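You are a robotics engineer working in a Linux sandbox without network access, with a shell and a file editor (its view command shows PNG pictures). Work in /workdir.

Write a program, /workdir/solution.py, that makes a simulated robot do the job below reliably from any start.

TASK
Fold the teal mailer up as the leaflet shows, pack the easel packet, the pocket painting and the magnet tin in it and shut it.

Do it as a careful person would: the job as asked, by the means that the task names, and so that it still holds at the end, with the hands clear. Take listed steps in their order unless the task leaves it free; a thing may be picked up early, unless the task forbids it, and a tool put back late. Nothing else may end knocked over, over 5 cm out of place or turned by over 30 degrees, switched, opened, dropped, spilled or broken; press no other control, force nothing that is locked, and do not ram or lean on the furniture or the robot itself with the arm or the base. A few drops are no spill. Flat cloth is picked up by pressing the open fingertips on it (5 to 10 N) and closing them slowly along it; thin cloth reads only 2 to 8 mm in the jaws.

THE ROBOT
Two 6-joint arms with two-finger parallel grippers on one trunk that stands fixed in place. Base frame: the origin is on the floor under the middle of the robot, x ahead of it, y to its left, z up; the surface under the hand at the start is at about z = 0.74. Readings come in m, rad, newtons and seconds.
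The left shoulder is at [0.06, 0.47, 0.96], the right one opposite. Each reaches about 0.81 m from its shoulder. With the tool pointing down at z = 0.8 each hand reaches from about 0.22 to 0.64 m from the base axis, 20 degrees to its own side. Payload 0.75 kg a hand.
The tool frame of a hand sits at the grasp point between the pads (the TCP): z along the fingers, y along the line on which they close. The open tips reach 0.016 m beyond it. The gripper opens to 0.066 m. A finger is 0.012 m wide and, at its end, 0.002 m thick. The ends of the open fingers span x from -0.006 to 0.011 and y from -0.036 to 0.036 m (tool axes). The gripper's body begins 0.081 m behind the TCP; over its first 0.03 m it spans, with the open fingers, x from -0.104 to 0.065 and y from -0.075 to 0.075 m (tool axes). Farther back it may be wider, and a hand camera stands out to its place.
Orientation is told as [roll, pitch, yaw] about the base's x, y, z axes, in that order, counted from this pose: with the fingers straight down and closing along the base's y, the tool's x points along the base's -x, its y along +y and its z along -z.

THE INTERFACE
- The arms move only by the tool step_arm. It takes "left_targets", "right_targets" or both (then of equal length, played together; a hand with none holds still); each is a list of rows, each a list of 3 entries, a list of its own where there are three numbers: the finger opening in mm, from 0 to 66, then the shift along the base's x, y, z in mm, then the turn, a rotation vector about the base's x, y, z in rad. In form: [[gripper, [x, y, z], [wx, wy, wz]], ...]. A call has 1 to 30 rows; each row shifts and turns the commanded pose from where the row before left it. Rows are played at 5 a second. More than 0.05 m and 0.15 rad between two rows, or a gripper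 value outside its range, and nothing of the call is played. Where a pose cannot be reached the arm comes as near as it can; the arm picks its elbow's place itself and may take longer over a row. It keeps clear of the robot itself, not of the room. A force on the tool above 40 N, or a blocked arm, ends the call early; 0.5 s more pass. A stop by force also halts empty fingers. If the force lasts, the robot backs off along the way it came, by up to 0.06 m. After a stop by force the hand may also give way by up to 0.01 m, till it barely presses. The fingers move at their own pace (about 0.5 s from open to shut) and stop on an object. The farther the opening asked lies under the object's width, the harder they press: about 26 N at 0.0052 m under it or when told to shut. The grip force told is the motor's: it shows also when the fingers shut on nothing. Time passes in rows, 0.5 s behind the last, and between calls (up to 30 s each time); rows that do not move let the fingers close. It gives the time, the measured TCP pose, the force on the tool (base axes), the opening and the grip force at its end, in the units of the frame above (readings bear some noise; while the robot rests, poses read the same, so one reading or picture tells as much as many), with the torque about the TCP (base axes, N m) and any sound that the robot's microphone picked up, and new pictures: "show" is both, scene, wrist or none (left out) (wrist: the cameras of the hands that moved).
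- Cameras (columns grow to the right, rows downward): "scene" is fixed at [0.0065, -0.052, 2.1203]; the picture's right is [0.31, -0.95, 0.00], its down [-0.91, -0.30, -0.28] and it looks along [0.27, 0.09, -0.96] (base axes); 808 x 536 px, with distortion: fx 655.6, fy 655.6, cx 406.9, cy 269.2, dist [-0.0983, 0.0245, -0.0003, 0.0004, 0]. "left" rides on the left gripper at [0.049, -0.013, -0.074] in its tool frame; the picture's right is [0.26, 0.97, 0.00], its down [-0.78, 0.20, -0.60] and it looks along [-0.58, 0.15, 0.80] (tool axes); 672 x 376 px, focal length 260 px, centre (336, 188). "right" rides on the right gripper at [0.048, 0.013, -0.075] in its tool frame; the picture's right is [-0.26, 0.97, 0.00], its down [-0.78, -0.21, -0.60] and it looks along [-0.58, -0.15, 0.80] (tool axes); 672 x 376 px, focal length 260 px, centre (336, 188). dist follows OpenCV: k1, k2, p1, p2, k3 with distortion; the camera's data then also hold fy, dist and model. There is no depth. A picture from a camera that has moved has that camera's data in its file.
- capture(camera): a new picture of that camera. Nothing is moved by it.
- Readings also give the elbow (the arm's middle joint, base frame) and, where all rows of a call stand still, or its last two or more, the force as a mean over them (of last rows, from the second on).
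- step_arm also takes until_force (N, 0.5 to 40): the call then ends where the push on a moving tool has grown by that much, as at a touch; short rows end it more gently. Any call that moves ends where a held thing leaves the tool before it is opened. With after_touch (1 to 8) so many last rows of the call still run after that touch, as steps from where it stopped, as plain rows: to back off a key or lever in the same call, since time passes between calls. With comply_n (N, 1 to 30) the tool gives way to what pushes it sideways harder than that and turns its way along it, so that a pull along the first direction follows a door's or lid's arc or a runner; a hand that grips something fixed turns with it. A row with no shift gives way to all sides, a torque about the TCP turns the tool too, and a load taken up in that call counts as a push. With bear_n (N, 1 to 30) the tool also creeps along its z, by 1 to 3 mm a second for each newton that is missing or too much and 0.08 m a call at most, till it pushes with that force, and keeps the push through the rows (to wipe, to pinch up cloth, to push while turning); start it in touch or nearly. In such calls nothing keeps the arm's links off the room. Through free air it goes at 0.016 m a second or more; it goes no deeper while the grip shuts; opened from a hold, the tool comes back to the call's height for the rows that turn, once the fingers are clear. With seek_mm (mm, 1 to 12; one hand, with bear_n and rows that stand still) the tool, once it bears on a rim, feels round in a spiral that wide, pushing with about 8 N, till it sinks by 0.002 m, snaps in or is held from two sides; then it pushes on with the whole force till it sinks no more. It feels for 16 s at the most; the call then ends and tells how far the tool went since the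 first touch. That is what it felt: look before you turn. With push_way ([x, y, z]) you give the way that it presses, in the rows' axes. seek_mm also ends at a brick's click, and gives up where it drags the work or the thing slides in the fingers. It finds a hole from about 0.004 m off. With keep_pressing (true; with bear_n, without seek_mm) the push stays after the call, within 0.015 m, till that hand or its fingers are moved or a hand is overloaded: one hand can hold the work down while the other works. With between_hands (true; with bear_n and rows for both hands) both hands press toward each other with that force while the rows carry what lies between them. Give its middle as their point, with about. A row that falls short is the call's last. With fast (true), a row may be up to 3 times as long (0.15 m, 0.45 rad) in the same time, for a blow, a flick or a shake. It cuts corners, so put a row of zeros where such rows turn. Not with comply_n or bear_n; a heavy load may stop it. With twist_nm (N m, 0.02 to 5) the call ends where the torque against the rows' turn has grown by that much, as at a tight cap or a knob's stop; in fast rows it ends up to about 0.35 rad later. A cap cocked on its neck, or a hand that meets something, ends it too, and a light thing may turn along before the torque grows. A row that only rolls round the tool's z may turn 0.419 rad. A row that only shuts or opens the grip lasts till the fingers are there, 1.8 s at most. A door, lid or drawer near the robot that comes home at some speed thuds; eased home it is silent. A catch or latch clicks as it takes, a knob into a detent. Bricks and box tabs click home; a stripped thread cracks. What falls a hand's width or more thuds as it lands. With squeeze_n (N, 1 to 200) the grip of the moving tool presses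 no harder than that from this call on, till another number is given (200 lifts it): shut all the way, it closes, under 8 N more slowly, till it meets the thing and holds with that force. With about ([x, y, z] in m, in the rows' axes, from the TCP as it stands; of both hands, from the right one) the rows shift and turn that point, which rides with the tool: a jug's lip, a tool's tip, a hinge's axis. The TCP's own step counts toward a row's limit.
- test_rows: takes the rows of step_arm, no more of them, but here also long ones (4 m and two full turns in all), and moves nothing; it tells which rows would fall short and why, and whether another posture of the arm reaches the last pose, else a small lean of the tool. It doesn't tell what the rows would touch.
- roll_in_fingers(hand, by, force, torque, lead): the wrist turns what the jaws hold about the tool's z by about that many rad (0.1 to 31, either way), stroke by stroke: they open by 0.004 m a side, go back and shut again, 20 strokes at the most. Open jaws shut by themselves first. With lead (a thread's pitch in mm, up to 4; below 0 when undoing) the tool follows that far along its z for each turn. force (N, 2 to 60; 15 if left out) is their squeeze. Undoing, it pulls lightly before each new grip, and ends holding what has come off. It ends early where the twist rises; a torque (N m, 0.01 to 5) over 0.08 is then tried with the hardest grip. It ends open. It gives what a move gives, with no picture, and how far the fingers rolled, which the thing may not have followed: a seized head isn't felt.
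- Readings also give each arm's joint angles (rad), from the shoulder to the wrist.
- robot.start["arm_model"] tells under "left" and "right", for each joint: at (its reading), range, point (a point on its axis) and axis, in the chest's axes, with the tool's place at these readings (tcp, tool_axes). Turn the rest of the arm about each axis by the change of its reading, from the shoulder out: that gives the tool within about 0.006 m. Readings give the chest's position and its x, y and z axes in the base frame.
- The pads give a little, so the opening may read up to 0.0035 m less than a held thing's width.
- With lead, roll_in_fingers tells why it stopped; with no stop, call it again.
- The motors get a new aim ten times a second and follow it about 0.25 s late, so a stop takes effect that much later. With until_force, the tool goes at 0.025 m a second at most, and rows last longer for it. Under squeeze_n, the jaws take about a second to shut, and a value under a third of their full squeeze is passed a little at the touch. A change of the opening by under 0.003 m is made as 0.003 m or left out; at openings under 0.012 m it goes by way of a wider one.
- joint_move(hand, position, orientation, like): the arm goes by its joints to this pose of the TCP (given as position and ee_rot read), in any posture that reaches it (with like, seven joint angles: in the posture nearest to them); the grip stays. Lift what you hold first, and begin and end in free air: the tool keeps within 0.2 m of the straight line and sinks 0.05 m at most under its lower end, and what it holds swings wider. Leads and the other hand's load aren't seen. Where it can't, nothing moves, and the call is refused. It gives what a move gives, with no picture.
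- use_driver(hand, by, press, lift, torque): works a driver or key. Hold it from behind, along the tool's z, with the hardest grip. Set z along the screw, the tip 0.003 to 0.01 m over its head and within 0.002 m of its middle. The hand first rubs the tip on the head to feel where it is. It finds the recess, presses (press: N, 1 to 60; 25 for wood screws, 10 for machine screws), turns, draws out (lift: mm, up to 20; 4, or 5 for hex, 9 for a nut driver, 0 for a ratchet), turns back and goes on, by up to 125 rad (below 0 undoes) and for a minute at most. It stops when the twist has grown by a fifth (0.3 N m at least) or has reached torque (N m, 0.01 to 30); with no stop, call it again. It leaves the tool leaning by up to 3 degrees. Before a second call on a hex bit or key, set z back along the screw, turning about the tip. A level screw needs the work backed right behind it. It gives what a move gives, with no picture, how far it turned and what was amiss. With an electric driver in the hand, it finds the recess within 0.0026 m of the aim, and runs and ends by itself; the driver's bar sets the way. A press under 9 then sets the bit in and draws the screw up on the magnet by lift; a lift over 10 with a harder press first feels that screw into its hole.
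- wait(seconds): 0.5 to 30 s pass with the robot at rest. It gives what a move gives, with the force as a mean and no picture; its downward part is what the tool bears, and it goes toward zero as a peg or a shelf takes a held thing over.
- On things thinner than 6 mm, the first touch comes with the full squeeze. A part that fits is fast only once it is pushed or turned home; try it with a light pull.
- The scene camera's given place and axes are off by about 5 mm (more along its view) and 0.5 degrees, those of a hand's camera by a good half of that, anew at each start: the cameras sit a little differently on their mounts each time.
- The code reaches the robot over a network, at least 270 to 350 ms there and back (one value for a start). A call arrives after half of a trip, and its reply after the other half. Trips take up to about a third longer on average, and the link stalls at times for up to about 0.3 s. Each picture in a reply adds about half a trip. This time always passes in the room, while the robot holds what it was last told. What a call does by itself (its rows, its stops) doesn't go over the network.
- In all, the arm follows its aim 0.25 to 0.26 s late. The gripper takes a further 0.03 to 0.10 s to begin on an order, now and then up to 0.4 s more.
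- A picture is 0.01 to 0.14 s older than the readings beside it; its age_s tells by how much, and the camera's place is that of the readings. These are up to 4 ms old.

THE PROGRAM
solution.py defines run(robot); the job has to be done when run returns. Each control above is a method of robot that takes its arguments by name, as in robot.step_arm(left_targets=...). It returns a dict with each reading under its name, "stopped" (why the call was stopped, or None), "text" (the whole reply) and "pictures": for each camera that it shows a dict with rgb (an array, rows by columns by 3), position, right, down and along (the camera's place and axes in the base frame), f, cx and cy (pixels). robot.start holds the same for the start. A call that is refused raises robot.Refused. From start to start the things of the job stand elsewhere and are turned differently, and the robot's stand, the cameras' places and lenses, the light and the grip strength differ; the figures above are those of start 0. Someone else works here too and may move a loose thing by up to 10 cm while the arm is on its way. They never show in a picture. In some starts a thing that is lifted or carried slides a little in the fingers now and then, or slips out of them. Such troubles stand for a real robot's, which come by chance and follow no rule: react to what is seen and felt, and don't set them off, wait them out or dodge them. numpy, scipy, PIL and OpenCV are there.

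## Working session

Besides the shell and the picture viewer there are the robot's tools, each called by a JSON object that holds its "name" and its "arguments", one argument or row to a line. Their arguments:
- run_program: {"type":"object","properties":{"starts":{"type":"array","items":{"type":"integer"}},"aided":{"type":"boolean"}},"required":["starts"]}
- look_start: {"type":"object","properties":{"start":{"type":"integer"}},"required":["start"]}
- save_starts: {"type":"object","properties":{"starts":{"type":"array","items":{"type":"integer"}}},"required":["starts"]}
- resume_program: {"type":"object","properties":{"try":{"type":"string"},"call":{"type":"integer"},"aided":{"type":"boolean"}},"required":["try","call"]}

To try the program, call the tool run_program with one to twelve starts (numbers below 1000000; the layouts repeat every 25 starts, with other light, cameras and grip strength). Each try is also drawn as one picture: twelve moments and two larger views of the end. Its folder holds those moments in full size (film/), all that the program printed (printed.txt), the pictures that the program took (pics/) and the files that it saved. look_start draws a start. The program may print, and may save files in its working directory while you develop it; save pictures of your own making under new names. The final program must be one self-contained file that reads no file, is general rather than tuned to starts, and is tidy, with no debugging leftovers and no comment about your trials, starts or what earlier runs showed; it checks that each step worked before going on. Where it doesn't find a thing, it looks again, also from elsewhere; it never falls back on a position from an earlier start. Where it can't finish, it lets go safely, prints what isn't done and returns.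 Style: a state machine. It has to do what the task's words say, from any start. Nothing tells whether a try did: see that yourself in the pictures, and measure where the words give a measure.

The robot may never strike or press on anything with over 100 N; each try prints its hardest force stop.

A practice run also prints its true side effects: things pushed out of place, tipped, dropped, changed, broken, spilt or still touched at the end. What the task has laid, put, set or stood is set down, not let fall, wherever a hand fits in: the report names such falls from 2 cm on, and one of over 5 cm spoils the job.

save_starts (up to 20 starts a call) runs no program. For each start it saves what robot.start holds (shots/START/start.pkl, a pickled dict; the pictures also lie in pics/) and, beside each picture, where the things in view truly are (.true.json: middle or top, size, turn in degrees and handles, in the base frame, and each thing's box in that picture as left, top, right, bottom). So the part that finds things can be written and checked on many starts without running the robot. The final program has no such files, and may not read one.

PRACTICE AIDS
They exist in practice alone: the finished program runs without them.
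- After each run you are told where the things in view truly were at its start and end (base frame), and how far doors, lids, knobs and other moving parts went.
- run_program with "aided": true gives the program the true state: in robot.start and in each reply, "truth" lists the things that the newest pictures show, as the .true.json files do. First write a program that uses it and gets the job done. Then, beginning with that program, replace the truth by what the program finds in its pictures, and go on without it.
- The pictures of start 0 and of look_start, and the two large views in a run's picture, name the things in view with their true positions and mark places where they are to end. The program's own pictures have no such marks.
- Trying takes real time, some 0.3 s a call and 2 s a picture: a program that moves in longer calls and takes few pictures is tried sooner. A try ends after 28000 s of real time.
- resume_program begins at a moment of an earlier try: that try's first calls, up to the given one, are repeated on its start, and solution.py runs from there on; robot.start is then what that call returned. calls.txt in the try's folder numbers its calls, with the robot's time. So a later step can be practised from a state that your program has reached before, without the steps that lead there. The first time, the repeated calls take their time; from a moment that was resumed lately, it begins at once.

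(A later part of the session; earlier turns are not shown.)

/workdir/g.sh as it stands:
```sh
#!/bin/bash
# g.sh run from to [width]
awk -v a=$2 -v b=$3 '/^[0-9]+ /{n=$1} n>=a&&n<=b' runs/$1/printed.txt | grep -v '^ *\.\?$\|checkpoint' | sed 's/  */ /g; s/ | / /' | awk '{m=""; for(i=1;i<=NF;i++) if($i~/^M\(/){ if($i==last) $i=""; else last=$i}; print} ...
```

```bash
cd /workdir && ./g.sh 058_start3 330 362; ./g.sh 058_start34 125 175 130
```

```text
330 l(-51,190,120) e(-1,0,0) F(3,-4,-1) g64.2 M(372,-1)y3 
331 l(-46,179,141) e(-1,-1,1) F(3,-4,0) g64.2 
332 - l(-46,179,141) e(-1,-1,1) F(3,-4,0) g64.2 
 see (374,-5)y3 LT=90[93] LI=90[86] 
333 l(-46,179,139) e(-1,-1,-1) F(-2,2,0) g64.2 
334 pick r(138,-252,74) e(0,0,1) F(-5,-2,1) g65.4 
 find easel 0.95 (521,-251,8) y29 [(519,-246,8) y29 t0]
335 r(135,-254,27) e(0,-2,-1) F(0,-1,1) g65.4 
 find easel 0.96 (519,-250,8) y29 [(519,-246,8) y29 t0]
336 r(136,-254,2) e(0,-1,-1) F(0,0,2) g65.4 
337 r(135,-255,0) e(-1,-2,-3) F(2,1,3) g38.7 
338 r(137,-254,31) e(1,-1,2) F(1,-1,-3) g38.7 
 find easel 0.96 (522,-251,38) y28 [(522,-247,38) y29 t0]
 find easel 0.87 (525,-251,32) y29 [(522,-247,38) y29 t0]
 find easel 0.77 (527,-250,27) y28 [(522,-247,38) y29 t0]
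339 pack r(2,-301,31) e(2,-1,0) F(3,2,-3) g38.7 
340 r(-25,-257,32) e(0,-2,1) F(3,3,-3) g38.7 
341 l(-43,178,140) e(2,-2,0) F(-2,1,0) g64.2 
 see (374,-5)y2 LT=90[93] LI=90[86] 
342 r(-1,-1,92) e(-1,-1,0) F(-3,-6,1) g38.7 
 find easel 0.95 (368,-7,99) y-87 [(368,-3,98) y-88 t18]
 find easel 0.87 (369,-11,93) y-88 [(368,-3,98) y-88 t18]
 find easel 0.77 (370,-14,88) y-88 [(368,-3,98) y-88 t18]
343 l(-44,178,140) e(1,-2,0) F(-3,1,0) g64.2 
 see (374,-5)y2 LT=90[93] LI=90[86] misfit 0.36
Trouble in the step 'pack the magnet tin, the pocket painting and the easel packet': the mailer does not look as expected.
344 back_off l(-43,178,140) e(2,-2,0) F(-3,1,0) g64.2 
345 l(-43,178,140) e(2,-2,0) F(-2,1,0) g64.2 
346 l(-43,178,139) e(0,0,-1) F(-4,2,1) g64.2 
347 r(2,0,43) e(2,0,40) F(-1,-1,3) g38.7  ["stopped in row 13 (right hand): the force on the tool changed by as much as was asked; the commanded pose 
348 l(-42,177,139) e(0,0,0) F(-1,1,-1) g64.2 
349 r(3,0,44) e(0,0,0) F(1,0,1) g38.7 
350 r(3,0,44) e(0,0,0) F(0,1,0) g38.7 
351 r(6,0,47) e(4,0,4) F(0,-1,2) g63.2 M(371,-1)y3 TILT2 F=88 
352 r(-12,-1,105) e(1,0,0) F(1,2,-2) g63.5 M(368,-3)y2 
353 r(-12,-1,125) e(0,0,0) F(1,1,-3) g63.5 
354 look_over l(-61,173,204) e(-1,-2,4) F(0,0,-2) g64.2 r(-61,-175,200) e(-1,0,0) F(4,4,-1) g63.5 
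 see (368,-7)y2 Lid=-2 LT=90[93] LI=90[86] 
-- pack_things
355 - r(-35,-59,109) e(0,1,-1) F(-2,-4,0) g63.5 
356 lies_inside r(-17,-2,102) e(-2,-2,-3) F(-3,-6,0) g63.5 
 find easel 0.95 (370,-5,43) y-87 [(367,-3,43) y-87 t0]
 find easel 0.84 (375,-10,27) y-87 [(367,-3,43) y-87 t0]
 find easel 0.72 (379,-12,11) y-87 [(367,-3,43) y-87 t0]
357 r(-51,-191,120) e(-1,-1,0) F(3,4,-1) g63.5 
358 r(-45,-177,144) e(0,3,4) F(-4,-2,-1) g63.5 
-- fold_lid_parts
359 - l(-12,175,132) e(-2,0,-3) F(1,-1,2) g64.2 
360 hold_wall r(-44,-177,145) e(1,3,5) F(-3,-2,0) g63.5 
 see (369,-7)y2 LT=90[93] LI=90[86] 
361 r(-85,31,84) e(0,1,-2) F(-2,-4,1) g63.5 
362 r(-56,50,58) e(-1,2,0) F(-3,-3,2) g63.5 
125 r(48,-84,36) e(-1,1,-2) F(-4,-5,1) g50.0 M(357,-14)y0 
126 r(48,-83,36) e(-1,2,-2) F(-4,-4,0) g1.8 M(357,-13)y0 
127 slide_by_ear r(92,-76,38) e(0,0,0) F(-5,-5,1) g1.8 M(402,-4)y0 
128 r(48,-85,37) e(-1,0,-1) F(3,3,0) g50.0 M(403,-4)y0 
129 r(33,-86,96) e(-1,-1,0) F(4,5,-2) g50.0 
 see (406,0)y0 B=42 
130 withdraw r(32,-86,111) e(0,0,1) F(0,0,-2) g50.0 
131 r(-66,-155,134) e(-1,0,-1) F(3,4,-1) g66.0 
 see (405,0)y0 LFE=-4[0] RFE=-3[0] 
132 - l(-63,154,135) e(2,-1,0) F(-3,4,0) g65.8 
 see (405,1)y1 LFE=-4[0] RFE=-3[0] 
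133 hold l(5,30,25) e(-1,1,2) F(1,-1,2) g65.8 
134 l(4,30,4) e(-2,1,2) F(-3,2,26) g65.3 
135 lift_front r(-66,-154,134) e(-1,1,-1) F(-4,-2,0) g66.0 
 see (406,0)y0 LFE=-4[0] RFE=-3[0] 
136 r(-120,-71,68) e(0,-1,-2) F(-2,-5,1) g30.0 
137 r(-118,-42,15) e(-1,-3,-4) F(0,0,3) g30.0 
138 r(-117,-41,7) e(-1,-2,3) F(-3,-7,17) g29.7 
139 l(4,30,5) e(-1,1,2) F(9,6,28) g65.8 r(-107,-35,7) e(1,4,3) F(-20,-11,7) g32.5 
140 r(-59,-51,44) e(27,-12,-6) F(-4,-3,1) g30.0 M(404,-4)y0 
141 
142 l(4,31,5) e(-2,1,2) F(-6,6,28) g65.8 r(-109,-41,52) e(-1,-1,-2) F(3,6,-1) g30.0 M(404,-5)y0 
143 r(-125,-61,69) e(0,-1,-1) F(2,6,-2) g66.0 
 see (407,0)y1 F=2 LFE=-4[0] 
144 r(-64,-153,137) e(1,2,2) F(-1,0,-3) g66.0 
 see (407,-1)y1 LFE=-4[0] RFE=-3[0] 
145 r(-119,-71,69) e(1,-1,-1) F(-2,-6,1) g30.0 
146 r(-116,-42,18) e(1,-3,-1) F(1,1,2) g30.0 
147 r(-116,-42,7) e(1,-3,3) F(-2,-4,13) g30.0 
148 l(3,31,5) e(-1,0,2) F(11,5,30) g65.8 r(-107,-37,7) e(1,2,3) F(-18,-9,6) g32.3 
149 r(-60,-52,42) e(26,-12,-8) F(-4,-5,2) g30.0 M(408,-6)y2 B=42 
150 
151 l(3,31,5) e(-2,0,2) F(-2,1,31) g66.0 r(-105,-41,52) e(3,-1,-2) F(2,5,-2) g30.0 
152 r(-123,-63,68) e(2,-3,-2) F(2,5,-2) g66.0 
 see (410,-1)y3 F=2 LFE=-4[0] 
Trouble in the step 'raise the front wall': the front wall did not lift.
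153 back_off r(-129,-59,68) e(1,-4,-2) F(3,5,-2) g66.0 
154 r(-129,-60,68) e(1,-4,-2) F(2,5,-2) g66.0 
155 r(-133,-66,127) e(1,-2,-1) F(1,-1,-3) g66.0 
156 r(-133,-67,125) e(0,-1,-2) F(3,5,-1) g66.0 
157 l(1,31,5) e(-2,0,2) F(-2,3,10) g65.8 
158 l(1,31,5) e(-2,0,2) F(-4,4,9) g65.8 
159 l(2,47,61) e(0,0,-2) F(5,-7,-3) g65.8 
160 l(3,47,124) e(1,0,-1) F(0,0,-3) g65.8 
161 look_over l(-62,173,201) e(-2,-2,1) F(4,-3,0) g65.8 r(-59,-174,201) e(1,1,1) F(0,1,-2) g66.0 
 see (412,-2)y3 F=-2 LFE=-5[0] RFE=-3 
162 find_things l(36,368,226) e(1,-1,-1) F(-5,2,-2) g65.8 r(8,-230,225) e(1,1,-1) F(-5,-3,0) g66.0 
 find magnet 0.05 (433,307,8) y0 [(280,385,8) y-56 t0]
 find pocket 0.89 (428,327,8) y93 [(429,320,8) y92 t0]
 find easel 0.29 (432,332,8) y96 [(495,-228,8) y-90 t0]
 find magnet 0.00 (170,-570,8) y0 [(280,385,8) y-56 t0]
 find pocket 0.33 (484,-61,8) y-162 [(429,320,8) y92 t0]
 find easel 0.87 (500,-225,8) y-90 [(495,-228,8) y-90 t0]
163 l(-37,500,194) e(2,-2,3) F(5,0,1) g65.8 r(-79,-359,192) e(0,-2,1) F(5,2,-1) g66.0 
 find magnet 0.02 (251,538,8) y1 [(280,385,8) y-56 t0]
 find magnet 0.00 (170,-570,8) y0 [(280,385,8) y-56 t0]
164 l(113,447,189) e(3,2,-3) F(-6,0,-1) g65.8 r(77,-315,191) e(4,-1,0) F(-6,-2,-1) g66.0 
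 find magnet 0.00 (170,-10,8) y0 [(280,385,8) y-56 t0]
 find magnet 0.00 (406,-489,8) y-1 [(280,385,8) y-56 t0]
165 l(5,328,203) e(1,-1,2) F(6,-3,0) g65.8 r(-21,-191,201) e(0,-1,-1) F(3,4,0) g66.0 
 find magnet 0.05 (439,309,8) y1 [(280,385,8) y-56 t0]
 find magnet 0.00 (170,-570,8) y0 [(280,385,8) y-56 t0]
166 l(-64,371,203) e(0,-2,1) F(5,-2,0) g65.8 r(-93,-227,199) e(0,-1,-2) F(3,5,0) g66.0 
 find magnet 1.00 (279,390,8) y2 [(280,385,8) y-56 t0]
 find magnet 0.00 (170,-570,8) y0 [(280,385,8) y-56 t0]
-- raise_front_wall
167 - l(-62,154,134) e(3,-1,-1) F(-3,4,0) g65.8 
 see (411,-2)y3 LFE=-5[0] 
168 hold l(5,32,24) e(-1,3,1) F(0,-1,1) g65.8 
169 l(5,32,5) e(-1,3,2) F(-2,2,25) g65.5 
170 lift_front r(-64,-155,132) e(1,0,-3) F(1,1,1) g66.0 
 see (411,-2)y3 LFE=-5[0] RFE=-3[0] 
171 r(-119,-71,68) e(1,-1,-2) F(-2,-5,1) g30.0 
172 r(-116,-41,16) e(1,-2,-3) F(1,1,1) g30.0 
173 r(-115,-41,7) e(1,-1,3) F(-3,-7,17) g30.0 
174 l(5,32,5) e(-1,3,2) F(12,4,28) g65.5 r(-107,-35,7) e(2,4,3) F(-20,-10,8) g32.8 
175 r(-63,-50,43) e(23,-10,-7) F(-5,-4,1) g30.0 M(410,-7)y3 
```

```bash
cd /workdir && for d in runs/058_* runs/057_*; do echo "== $d"; awk '/lift_front/{p=1} /raise_front |crease_front/{if(p==1){p=0}} p' $d/printed.txt | sed 's/  */ /g; s/ | / /' | grep -E '^[0-9]+ r\(-(5|6|7|8|9)[0-9],-[0-9]+,[0-9]{1,2}\)|^[0-9]+ l.*r\(-10[0-9],-[0-9]+,[0-9]\)' | sed 's/l([^)]*) e([^)]*)//; s/M(.*)y-*[0-9]*//' | cut -c1-110; done
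```

```text
== runs/058_start10
127  F(12,3,28) g65.5 r(-106,-37,6) e(2,2,1) F(-18,-6,6) g33.8  
128 r(-92,-38,42) e(-7,2,-8) F(-16,-8,6) g33.1  F=38 
== runs/058_start16
129  F(7,7,28) g65.7 r(-108,-37,6) e(0,2,2) F(-20,-11,6) g32.4  
130 r(-95,-38,41) e(-8,1,-9) F(-16,-7,4) g31.7  F=35 
== runs/058_start19
138  F(15,0,25) g65.3 r(-106,-39,6) e(2,1,2) F(-18,-8,5) g32.0  
139 r(-94,-39,41) e(-9,0,-9) F(-17,-9,6) g31.7  F=35 
== runs/058_start20
160  F(10,3,25) g65.5 r(-106,-39,5) e(2,0,0) F(-17,-8,3) g33.7  
161 r(-91,-39,43) e(-6,0,-7) F(-14,-9,5) g32.9  F=39 
== runs/058_start24
128  F(16,-1,26) g65.8 r(-107,-39,5) e(2,0,1) F(-18,-8,6) g32.9  
129 r(-56,-54,43) e(30,-15,-7) F(-4,-5,0) g30.1  F=9 
== runs/058_start25
137  F(8,5,24) g65.1 r(-107,-37,5) e(1,2,1) F(-18,-8,6) g32.1  
138 r(-92,-37,43) e(-6,2,-7) F(-16,-10,5) g31.5  F=38 
== runs/058_start3
139  F(5,9,25) g66.0 r(-107,-36,6) e(2,3,2) F(-18,-8,5) g32.2  
140 r(-92,-38,42) e(-7,2,-8) F(-16,-6,5) g31.9  F=36 
== runs/058_start34
139  F(9,6,28) g65.8 r(-107,-35,7) e(1,4,3) F(-20,-11,7) g32.5  
140 r(-59,-51,44) e(27,-12,-6) F(-4,-3,1) g30.0  
148  F(11,5,30) g65.8 r(-107,-37,7) e(1,2,3) F(-18,-9,6) g32.3  
149 r(-60,-52,42) e(26,-12,-8) F(-4,-5,2) g30.0  B=42 
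174  F(12,4,28) g65.5 r(-107,-35,7) e(2,4,3) F(-20,-10,8) g32.8  
175 r(-63,-50,43) e(23,-10,-7) F(-5,-4,1) g30.0  
183  F(13,2,26) g66.0 r(-107,-35,7) e(2,4,3) F(-18,-7,8) g32.8  
184 r(-59,-52,43) e(26,-13,-7) F(-3,-5,1) g30.0  F=9 
== runs/058_start36
155  F(3,11,30) g65.7 r(-107,-39,6) e(2,0,1) F(-18,-7,5) g32.3  
156 r(-91,-40,45) e(-5,-1,-5) F(-15,-10,6) g31.9  F=40 
== runs/058_start38
128  F(10,3,26) g65.9 r(-107,-40,5) e(2,0,1) F(-17,-6,8) g32.5  
129 r(-54,-54,44) e(32,-15,-6) F(-4,-5,1) g29.6  F=10 
== runs/058_start39
127  F(7,6,27) g65.7 r(-107,-38,5) e(2,1,1) F(-17,-7,1) g31.9  
128 r(-92,-38,42) e(-7,1,-8) F(-16,-9,6) g31.6  F=37 
== runs/058_start40
148  F(6,8,26) g65.4 r(-107,-36,5) e(1,3,1) F(-17,-8,5) g32.3  
149 r(-93,-37,43) e(-7,3,-7) F(-16,-9,6) g31.9  F=38 
== runs/057_start10
142  F(12,4,30) g66.0 r(-106,-32,5) e(2,1,1) F(-18,-8,5) g33.8  
143 r(-92,-33,41) e(-7,1,-9) F(-18,-10,6) g33.4  F=37 
== runs/057_start12
151  F(8,9,28) g65.3 r(-106,-31,5) e(2,2,1) F(-17,-5,4) g33.4  
152 r(-93,-31,42) e(-7,2,-8) F(-16,-8,6) g32.7  F=38 
== runs/057_start16
121  F(10,7,28) g65.9 r(-109,-33,5) e(-1,0,1) F(-18,-6,6) g32.0  
122 r(-95,-34,41) e(-7,-1,-9) F(-16,-10,5) g31.7  F=36 
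== runs/057_start19
168  F(14,0,27) g65.5 r(-106,-33,5) e(2,1,1) F(-20,-10,7) g32.5  
== runs/057_start20
== runs/057_start24
129  F(15,2,26) g65.5 r(-107,-35,5) e(1,-2,1) F(-18,-9,5) g32.5  
132 r(-58,-52,27) e(-1,1,0) F(1,2,0) g29.7  
140 r(-57,-53,27) e(0,0,0) F(0,1,-1) g29.7  
141 r(-57,-53,27) e(0,0,0) F(1,1,-1) g29.7  
142 r(-57,-53,27) e(0,0,0) F(0,1,-1) g29.7  
143 r(-68,-61,72) e(0,-7,-14) F(1,1,-10) g29.7  
163  F(14,2,26) g65.1 r(-107,-32,5) e(1,1,1) F(-20,-8,6) g33.3  
171 r(-61,-45,10) e(25,-12,-40) F(-3,-2,0) g30.4  ['right hand out of reach, approached as far as the arm can:
== runs/057_start29
137  F(13,5,31) g65.5 r(-107,-32,5) e(1,2,1) F(-19,-9,5) g32.5  
138 r(-94,-32,41) e(-7,1,-8) F(-17,-10,6) g32.0  F=36 
== runs/057_start3
150  F(11,6,33) g66.0 r(-105,-32,7) e(3,1,2) F(-18,-11,5) g32.2  
151 r(-92,-32,43) e(-7,1,-7) F(-17,-9,6) g31.9  F=37 
== runs/057_start31
137  F(14,-1,27) g65.4 r(-107,-32,6) e(1,1,2) F(-17,-5,4) g32.3  
138 r(-93,-32,43) e(-7,1,-6) F(-16,-9,4) g31.9  F=38 
== runs/057_start33
127  F(8,7,26) g65.0 r(-105,-32,6) e(3,2,1) F(-18,-8,3) g31.9  
128 r(-90,-32,43) e(-6,2,-6) F(-15,-8,5) g31.6  F=38 
== runs/057_start5
129  F(12,5,30) g65.3 r(-107,-32,5) e(1,1,1) F(-18,-8,7) g33.1  
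130 r(-94,-33,40) e(-8,0,-9) F(-18,-10,6) g32.5  F=36 
== runs/057_start7
154  F(10,9,28) g65.7 r(-106,-32,5) e(2,1,1) F(-20,-9,4) g33.9  
155 r(-92,-32,43) e(-7,1,-7) F(-17,-11,7) g33.3  F=38 
```

```bash
cd /workdir && cat src/e_steps.py
```

```text
# ----------------------------------------------------------------- folding

SIDE = ("outer", "top", "inner", "front_ear", "back_ear")
TO_SIDE = [Way(place, tool(0, 0, -50), 40) for place in ((-50, -85, 92), (-6, -85, 55))]
TO_FRONT = [Way(place, tool(-90, 32), OPEN) for place in ((-90, -160, 110), (-85, 30, 86), (-55, 48, 58))]
BY_EAR = Way((55, -165, 95), tool(0, 15), OPEN)


def hold_in_line(hand):
    """Hold the flat back wall down, in line with the other hand's push on its ear."""
    spots = [(-50, tool(90, 30)), (-62, tool(90, 35)), (-74, tool(90, 38))]
    if hand.angle("back_ear") > 30:
        spots = [(-18, tool(-90, 17))]
    y, turn = max(spots, key=lambda spot: min(0.2, hand.ease(Way((88, spot[0], 40), spot[1]))))
    hand.hold(88, y, turn, 50, 16)


def lift_back_ear(hand):
    hand.look(BY_EAR)
    hand.lift_edge("back_ear", (85, -135.2), tool(0, 12), 44)
    hand.look(BY_EAR, back_ear=(15, 10))
    check(hand.angle("back_ear") > 8, "a back ear did not lift")


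def fold_back_ear(hand, last):
    def way(angle):
        turn = tool(0, np.interp(angle, [60, 150], [40, 32]))
        return Way(hand.on("back_ear", (85, -123, 0), back_ear=angle), turn, 40, (3, -20, 16))

    first = max(4, hand.angle("back_ear") - 20)
    hand.go(moved(way(first), (0, -28, 35)), moved(way(first), (0, -23, 0)), speed=15)
    hand.go(*map(way, span(first, last)), speed=7)
    hand.pause(3)
    hand.go(*map(way, span(last, 60, 18)), moved(way(60), (0, -25, 45)))
    hand.look(BY_EAR, back_ear=(90, 15))


def pinch_ear(hand, lean, ear=90.0, point=(78, -119)):
    """Pinch the standing back ear; gives the way that holds it at any angle of the back wall."""
    def grip(wall, gap=0.0, rise=0.0):
        turn = ry(-wall) @ rx(90 - ear) @ tool(0, 0, max(lean + first, wall - 47) - rise / 6)
        place = hand.on("back_ear", (*point, CARD / 2), back_ear=ear, back=wall)
        return Way(place - rise * turn[:, 2], turn, gap, (3, 0, 11))

    first = hand.angle("back")
    hand.look(grip(first, 50, 60), back=(first, 4))
    first = hand.angle("back")
    hand.go(grip(first, 50), speed=15)
    hand.go(grip(first))
    check(0.7 < hand.arm.gap < 6, "the back ear is not in the jaws")
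    return grip


def slide_by_ear(hand, goal):
    grip, wall = pinch_ear(hand, -5), hand.angle("back")
    hand.drag(grip(wall), goal)
    hand.go(grip(wall, 50))
    hand.look(grip(wall, 50, 60), back=(wall, 4))


def raise_back(hand):
    first = hand.angle("back")
    lean = min(15, 5 + first / 2, 42 - first)
    last = min(97, first + lean + 60)
    grip, rest = pinch_ear(hand, lean), 0.62 * (last - 20)
    hand.go(*map(grip, span(hand.angle("back"), last, 5)), speed=7)
    hand.pause(6)
    hand.go(*map(grip, span(last, rest)), speed=10)
    hand.go(grip(rest, 50))
    hand.look(grip(rest, 50, 60), Way((60, -130, 110), tool(0, 20, -10)), back=(rest, 12), lid=(0, 4))


def behind_front(hand, angle, push=0.0):
    """The way on which a finger drives the front wall: against its edge at first, later behind it."""
    depth = np.interp(angle, [50, 75], [0, 14])
    place = hand.on("front", (depth - 123, -42, 0), front=angle)
    turn = tool(-87, np.interp(angle, [40, 90], [3, 25]), np.interp(angle, [45, 120], [-14, -8]))
    return Way(place, turn, 30, (3, depth / 10 - 16.4, 2 + depth), push * np.array([cos(angle), 0, -sin(angle)]))


def lift_front(hand):
    hand.look(READY)
    hand.go(Way((-120, -70, 70), tool(-70, 5, -5), 30))
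    hand.lift_edge("front", (-123, -40), tool(-87, 4, -12), 46, 14)
    hand.look(Way((-125, -60, 70), tool(-80, 5, -5), OPEN), front=(15, 10))


def raise_front(hand):
    first = hand.angle("front")
    start = moved(behind_front(hand, first), (-8, 0, 0))
    hand.go(moved(start, (0, 0, 25)), start, speed=15)
    hand.go(*[behind_front(hand, angle, np.interp(angle, [40, 60], [3, 0])) for angle in span(first, 100, 5)], speed=8)
    hand.pause(1)
    hand.look(behind_front(hand, 80), behind_front(hand, 60), Way((-105, -45, 45)), Way((-95, -70, 110), tool(-30, 10, 5), OPEN), front=(45, 20))
    check(hand.angle("front") > 32, "the front wall did not rise")


def crease_front(hand, last=148):
    first = hand.angle("front") - 10
    start = behind_front(hand, first)
    hand.go(moved(start, (0, 0, 35)), start)
    hand.go(*[behind_front(hand, angle) for angle in span(first, last)], speed=10)
    hand.pause(7)
    hand.go(*[behind_front(hand, angle) for angle in span(last, 70, 18)], Way((-70, -60, 105)))
    hand.look(READY, front=(85, 15), front_ear=(-15, 10), **{hand.other.part("front ear"): (-15, 10)})


def fold_front_ear(hand, last=168):
    def way(angle):
        turn = tool(0, np.interp(angle, [20, 70, 120], [0, 22, 30]), np.interp(angle, [20, 70, 120], [-25, 0, 11]))
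        return Way(hand.on("front_ear", (-65, -125, -3.5), front_ear=angle, front=84), turn, 0)

    first = hand.angle("front_ear")
    start = way(first - 30)
    hand.go(moved(start, start.turn[:, 2] * -85), start)
    hand.go(*map(way, span(first - 10, last)), speed=7)
    hand.pause(3)
    hand.go(*map(way, span(last, 60, 18)), Way((-20, -140, 100), tool(0, 15, 10)))
    hand.look(READY, front=(80, 6), front_ear=(95, 30))


def right_front(hand):
    def way(angle):
        return Way(hand.on("front", (-108, -62, -4.5), front=angle), tool(0, 12, -25), 0)

    first = hand.angle("front") - 14
    hand.go(moved(way(first), (-20, 0, 45)), way(first))
    hand.go(*map(way, span(first, 94)), speed=6)
    hand.pause(1.5)
    hand.go(way(75), moved(way(75), (-20, 0, 45)))
    hand.look(READY, front=(87, 6))


def lift_side(hand):
    hand.look(Way((-20, -215, 90), tool(0, 12), OPEN))
    hand.lift_edge("inner", (0, -231.8), tool(0, 12), 54)
    hand.look(Way((-20, -225, 90), tool(0, 20), OPEN), inner=(15, 10))
    check(hand.angle("inner") > 7, "a side wall did not lift")


def raise_side(hand):
    def way(outer, inner):
        place = hand.on("inner", (0, -200, 0), outer=outer, inner=inner)
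        return Way(place, tool(0, np.interp(outer, [10, 70], [40, 32])), 50, (3, -25, 16))

    bent = hand.angle("inner") + 12
    hand.go(moved(way(0, 0), (0, -60, 45)), moved(way(0, 0), (0, -38, 6)), speed=20)
    hand.go(way(0, 8), *[way(outer, bent) for outer in span(0, 90)], speed=10)
    hand.pause(3)
    hand.go(*[way(outer, bent - 12) for outer in span(80, 25, 20)], Way((-10, -215, 110)))
    hand.look(Way((-50, -215, 150), tool(0, 20, 5), OPEN), outer=(40, 20), inner=(bent - 12, 6))
    check(hand.angle("outer") > 25, "a side wall did not rise")


def hold_back(hand, wall=87):
    """Hold the back wall up by its ear, a little short of upright, so that a side wall has room to roll in."""
    grip = pinch_ear(hand, 43 - hand.angle("back"), 80, (109, -107))
    hand.go(*map(grip, span(hand.angle("back"), wall, 5)), grip(wall)._replace(force=-10 * UP), speed=7)
    hand.mailer.angles.update({"back": wall, hand.part("back ear"): 80})
    return grip


def lower_back(hand, grip, wall=46):
    hand.go(*map(grip, span(hand.angle("back"), wall, 5)), speed=5)
    hand.mailer.angles["back"] = wall


def right_back_ear(hand, last=106):
    def way(angle):
        return Way(hand.on("back_ear", (95, -122, -4.5), back_ear=angle), tool(-30, 10, -25), 0)

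    first = hand.angle("back_ear") - 20
    hand.go(moved(way(first), (-20, -25, 35)), way(first))
    hand.go(*map(way, span(first, last)), speed=6)
    hand.pause(1)
    hand.go(moved(way(60), (-20, -25, 35)), speed=15)
    hand.look(BESIDE, back_ear=(90, 8))


def astride(z, gap, out=0.0):
    """The way that has one finger on the outside of the side wall and the other inside the mailer."""
    return Way((-10, -89, z), tool(180, out, -8), gap, (3, max(gap, 9) / 2, 16))


def roll_side(hand):
    gap, bent = 20.0, hand.angle("inner") + 8

    def way(outer, top=0.0):
        height = np.interp(outer + bent, [88, 100], [58, 0])
        place = hand.on("inner", (-10, -173.5 - height, 0), outer=outer, top=top, inner=bent)
        thickness = np.interp(height, [0, 45, 58], [1.5, 19.5, 23])
        turn = tool(np.interp(outer, [40, 75], [165, 180]), np.interp(top, [40, 90], [17, 12]), -8)
        return Way(place, turn, gap, (3, -gap / 2 - thickness, 16 - 0.93 * height))

    first = min(hand.angle("outer"), 88 - bent)
    hand.go(Way((-20, -215, 150), tool(90, 15), gap), moved(way(first), (0, -25, 70)), moved(way(first), (0, -25, 0)))
    hand.go(*map(way, span(first, 91, 5)), speed=10)
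    hand.go(*[way(91, top) for top in span(15, 90, 16)], speed=3)
    hand.go(astride(55, 22, 8), astride(45, 26, 8), astride(30, 34, 8), astride(16, 38, 8), speed=4)


def set_tabs(hand):
    """Pinch the double wall shut at its foot and wipe it down, till its tabs click into their slots."""
    for force in (14, 17, 20):
        hand.squeeze(*[astride(17, gap, gap / 5) for gap in (33, 28, 23, 18, 13, 0)])
        hand.go(*[astride(17, 0)] * 3, squeeze_n=force - 5)
        hand.go(astride(8, 0)._replace(force=-force * UP), speed=1.5)
        hand.go(astride(8, 0))
        hand.go(Way(None, gap=38), squeeze_n=200)
        if hand.rig.clicks >= 2:
            break
        hand.go(astride(17, 38, 6), speed=4)
    hand.rise(95)
    check(hand.rig.clicks, "the tabs of a side wall did not click")


def press_ridge(hand):
    way = Way((-5, -83, 72), tool(90, 5, -22), 0)
    hand.look(Way((-25, -100, 100), tool(150, 10, -20), OPEN), **dict.fromkeys(SIDE, (90, 2)))
    check(hand.angle("outer") > 80, "a side wall has sprung open")
    hand.go(moved(way, (-5, 0, 15)))
    hand.go(way, speed=4)
    for force in (8, 16, 26):
        hand.go(way._replace(force=-force * UP))
    hand.go(way, moved(way, (-8, 0, 25)), speed=10)
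    hand.mailer.lock([hand.part(name) for name in SIDE])


def hold_wall(hand, path, force=8.0):
    hand.look(BESIDE)
    hand.go(*path[:-1])
    hand.go(path[-1], speed=15)
    hand.go(Way(None, gap=0))
    check(0.7 < hand.arm.gap < 13, "the wall is not in the jaws")
    hand.go(Way(None, force=-force * UP))


def leave_wall(hand, path):
    hand.go(Way(None))
    hand.go(Way(None, gap=path[-1].gap))
    hand.go(path[-2], speed=15)
    hand.look(*path[-2::-1], BESIDE)
```

```bash
cd /workdir && cat dev.py | head -120; for s in 3 24 19 20 16 10 25 34 36 38 39 40; do echo -n "$s: "; grep -A8 -- '-- shut_lid' runs/058_start$s/printed.txt | head -9 | grep -v checkpoint | sed 's/  */ /g' | awk 'NR==4{printf "%s %s ", $2,$3} {for(i=1;i<=NF;i++) if($i~/^M\(/) printf "%s ", $i}'; echo; done
```

```text
# ======================= development harness (not part of the final program)
import pickle, base64, zlib, traceback, sys
np.set_printoptions(suppress=True,linewidth=220,precision=1)
SH={'front wall':'F','back wall':'B','lid':'Lid','tuck flap':'T','left outer wall':'LO','left wall top':'LT','left inner wall':'LI','right outer wall':'RO','right wall top':'RT','right inner wall':'RI','left front ear':'LFe','left back ear':'LBe','right front ear':'RFe','right back ear':'RBe','left lid wing':'LW','right lid wing':'RW'}
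DEV={'n':0,'log':[],'job':None,'quiet':False}
def I3(v): return '('+','.join(str(int(round(x))) for x in v)+')'
def truth_line(r):
    o=''
    for t in r.get('truth',[]):
        if t['name']=='teal mailer': o=f"M{I3(np.array(t['centre'][:2])*1000)}y{t['yaw']+90:.0f}"+(f" TILT{t['tilt']} " if t['tilt'] else ' ')+o
        if 'now' in t and abs(t['now']-DEV.setdefault('last',{}).get(t['name'],0))>1.4: o+=f"{SH[t['name'][12:]]}={t['now']:.0f} "; DEV['last'][t['name']]=t['now']
    return o
def step_name():
    f=sys._getframe(2); n='-'
    while f:
        if f.f_code.co_varnames[:1]==('hand',) or f.f_code.co_name in ('hold','back_off','find_things','look_over','withdraw'): n=f.f_code.co_name; break
        f=f.f_back
    new=n!=DEV.get('step'); DEV['step']=n; return n if new else ''
_call=Rig.call
def dev_call(self,control,**a):
    DEV['n']+=1
    r=_call(self,control,**a); job=DEV['job']; s=''
    P=np.eye(4) if job.mailer.pose is None else inverse(job.mailer.pose)
    for side,arm in self.arms.items():
        if arm.name+'_targets' in a or a.get('hand')==arm.name:
            p=carry(P@arm.true_pose(),TIP); s+=f" {arm.name[0]}{I3(p)} e{I3(p-carry(P@arm.true_pose(arm.aimed),TIP))} F{I3(arm.force)} g{arm.gap:.1f}"
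    ex=[l for l in r['text'].split('\n') if not l.startswith(('left_','right_','time','chest','left joints','right joints','stops so','picture')) and l.strip()]
    if not DEV['quiet'] or r['stopped']: print(DEV['n'],step_name()+s,'|',truth_line(r),ex or '')
    DEV['log'].append(dict(n=DEV['n'],control=control,args=a,reply={**r,'pictures':{k:{**p,'rgb':cv2.imencode('.png',p['rgb'])[1]} for k,p in r['pictures'].items()}},state=snapshot()))
    return r
Rig.call=dev_call
AB={k:''.join(w[0].upper() for w in k.split()) for k in CREASES}; AB.update(lid='Lid',flap='T')
_update=Mailer.update
def dev_update(self,views,guesses):
    if DEV.get('dry'):
        self.angles.update({k:v[0] for k,v in guesses.items()}); return 0
    DEV['log'][-1]['update']=(self.pose,dict(self.angles),set(self.locked),guesses)
    try: return _update(self,views,guesses)
    finally:
        a=self.angles; T={t['name'][12:]:t['now'] for t in DEV['job'].rig.reply.get('truth',[]) if 'now' in t}
        def tr(c): return next((f"[{v:.0f}]" for k,v in T.items() if SH[k].upper()==AB[c].upper() and abs(v-a[c])>3),'')
        q=np.mean([Sight(v).misfit(stacked(self.pose,a)) for v in views])
        print('   see',I3(self.pose[:2,3])+f"y{yaw_of(self.pose):.0f}",*[f"{AB[c]}={a[c]:.0f}"+tr(c) for c in CREASES if c in guesses or tr(c)],f'misfit {q:.2f}' if q>.15 else '')
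Mailer.update=dev_update
_cal=calibrate
def calibrate(s,p):
    r=_cal(s,p); print('cal',len(s),f'miss {r[1]:.1f}',I3(r[0][:2,3])); return r
_find=find_thing
def find_thing(thing,view,plane,reach):
    if DEV.get('dry'): return 0.9,DEV['things'][thing.name]
    sc,P=_find(thing,view,plane,reach); t=[t for t in DEV['job'].rig.reply.get('truth',[]) if t['name']==thing.name]
    print(f"   find {thing.name[:6]} {sc:.2f}",I3(P[:3,3]-[0,0,BOARD_Z+8]),f"y{yaw_of(P):.0f}",*[f"[{I3(np.array(k['centre'])*1000-[0,0,BOARD_Z])} y{k['yaw']:.0f} t{k['tilt']}]" for k in t]); return sc,P
def snapshot():
    job=DEV['job']
    return pickle.dumps(dict(n=DEV['n'],clicks=job.rig.clicks,job={**job.mailer.__dict__,**{k:v for k,v in job.__dict__.items() if k not in ('rig','mailer','left','right')}},arms={k:v.__dict__ for k,v in job.rig.arms.items()}))
def checkpoint(name):
    open(f'ck_{name}.pkl','wb').write(snapshot()); print('== checkpoint',name,'call',DEV['n'])
def wait(t): DEV['job'].rig.call('wait',seconds=t)
def _wrap(i,f):
    def g(job):
        if not job.troubles: checkpoint(f's{i}')
        print('--',f.__name__); f(job)
    g.__doc__=f.__doc__; return g
STATES=[(_wrap(i,f),c) for i,(f,c) in enumerate(STATES)]
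def run(robot):
    if STATE is None: job=Job(robot)
    else:
        st=pickle.loads(zlib.decompress(base64.b64decode(STATE))); job=Job.__new__(Job); job.__dict__.update(dict(board=frame(origin=(413,-17,BOARD_Z)),places={},packed=0,troubles=0)); job.__dict__.update(st['job']); DEV['n']=st['n']
        job.mailer=Mailer()
        for k in job.mailer.__dict__: job.mailer.__dict__[k]=job.__dict__.pop(k,job.mailer.__dict__[k])
        job.rig=Rig.__new__(Rig); job.rig.robot=robot; job.rig.reply=robot.start; job.rig.arms={}; job.rig.clicks=st.get('clicks',0)
        for k,d in st['arms'].items():
            job.rig.arms[k]=Arm.__new__(Arm); job.rig.arms[k].__dict__.update(d)
        job.left,job.right=(Hand(job.rig,job.mailer,s) for s in (LEFT,RIGHT))
    DEV['job']=job
    try: experiment(job,job.left,job.right)
    except Exception: print('CRASH',*[f'{f.name}:{f.line[:60]}' for f in traceback.extract_tb(sys.exc_info()[2])[-5:]],repr(sys.exc_info()[1]),sep='\n')
    if not DEV.get('dry'):
        checkpoint('end'); pickle.dump(DEV['log'],open('log.pkl','wb')); print(' '*2600+'.')
def truth(name):
    if DEV.get("dry"): return 50
    for t in DEV['job'].rig.reply.get('truth',[]):
        if SH.get(t['name'][12:])==name: return t['now']
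3: M(367,-2)y2 M(367,-2)y2 l(61,48,28) e(3,0,0) M(367,-2)y2 M(367,-2)y2 M(367,-2)y2 M(371,-2)y2 M(371,-2)y2 
24: M(380,-7)y3 M(380,-7)y3 l(61,49,29) e(3,1,1) M(380,-7)y3 M(380,-7)y3 M(380,-7)y3 M(382,-6)y3 M(382,-6)y3 
19: M(381,-4)y4 M(381,-4)y4 l(60,47,29) e(2,-1,1) M(381,-4)y4 M(381,-4)y4 M(381,-4)y4 M(385,-3)y5 M(385,-3)y5 
20: M(374,-17)y7 M(374,-17)y7 l(60,48,31) e(2,0,3) M(374,-17)y7 M(374,-17)y7 M(374,-17)y7 M(375,-17)y7 M(375,-17)y7 
16: M(361,-10)y4 M(361,-10)y4 l(59,45,28) e(1,-3,0) M(361,-10)y4 M(361,-10)y4 M(361,-10)y4 M(361,-10)y4 M(361,-10)y4 
10: M(367,-8)y3 M(367,-8)y3 l(59,46,27) e(1,-2,-1) M(367,-8)y3 M(367,-8)y3 M(367,-8)y3 M(368,-8)y3 M(368,-8)y3 
25: M(379,-11)y3 M(379,-11)y3 l(60,46,30) e(2,-2,2) M(379,-11)y3 M(379,-11)y3 M(379,-11)y3 M(384,-10)y4 M(384,-10)y4 
34: M(371,-9)y1 M(371,-9)y1 l(61,48,30) e(3,0,2) M(371,-9)y1 M(371,-9)y1 M(371,-9)y1 M(377,-9)y2 M(377,-9)y2 
36: M(374,-9)y3 M(374,-9)y3 l(61,48,26) e(3,0,-2) M(374,-9)y3 M(374,-9)y3 M(374,-9)y3 M(378,-8)y4 M(378,-8)y4 
38: M(370,-11)y7 M(370,-11)y7 l(61,47,28) e(3,-1,0) M(370,-11)y7 M(370,-11)y7 M(370,-11)y7 M(373,-10)y7 M(373,-10)y7 
39: M(360,-5)y3 M(360,-5)y3 l(58,47,27) e(0,-1,-1) M(360,-5)y3 M(360,-5)y3 M(360,-5)y3 M(360,-5)y3 M(360,-5)y3 
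40: M(373,-10)y6 M(373,-10)y6 l(59,46,29) e(1,-2,1) M(373,-10)y6 M(373,-10)y6 M(373,-10)y6 M(375,-10)y6 M(375,-10)y6 
```

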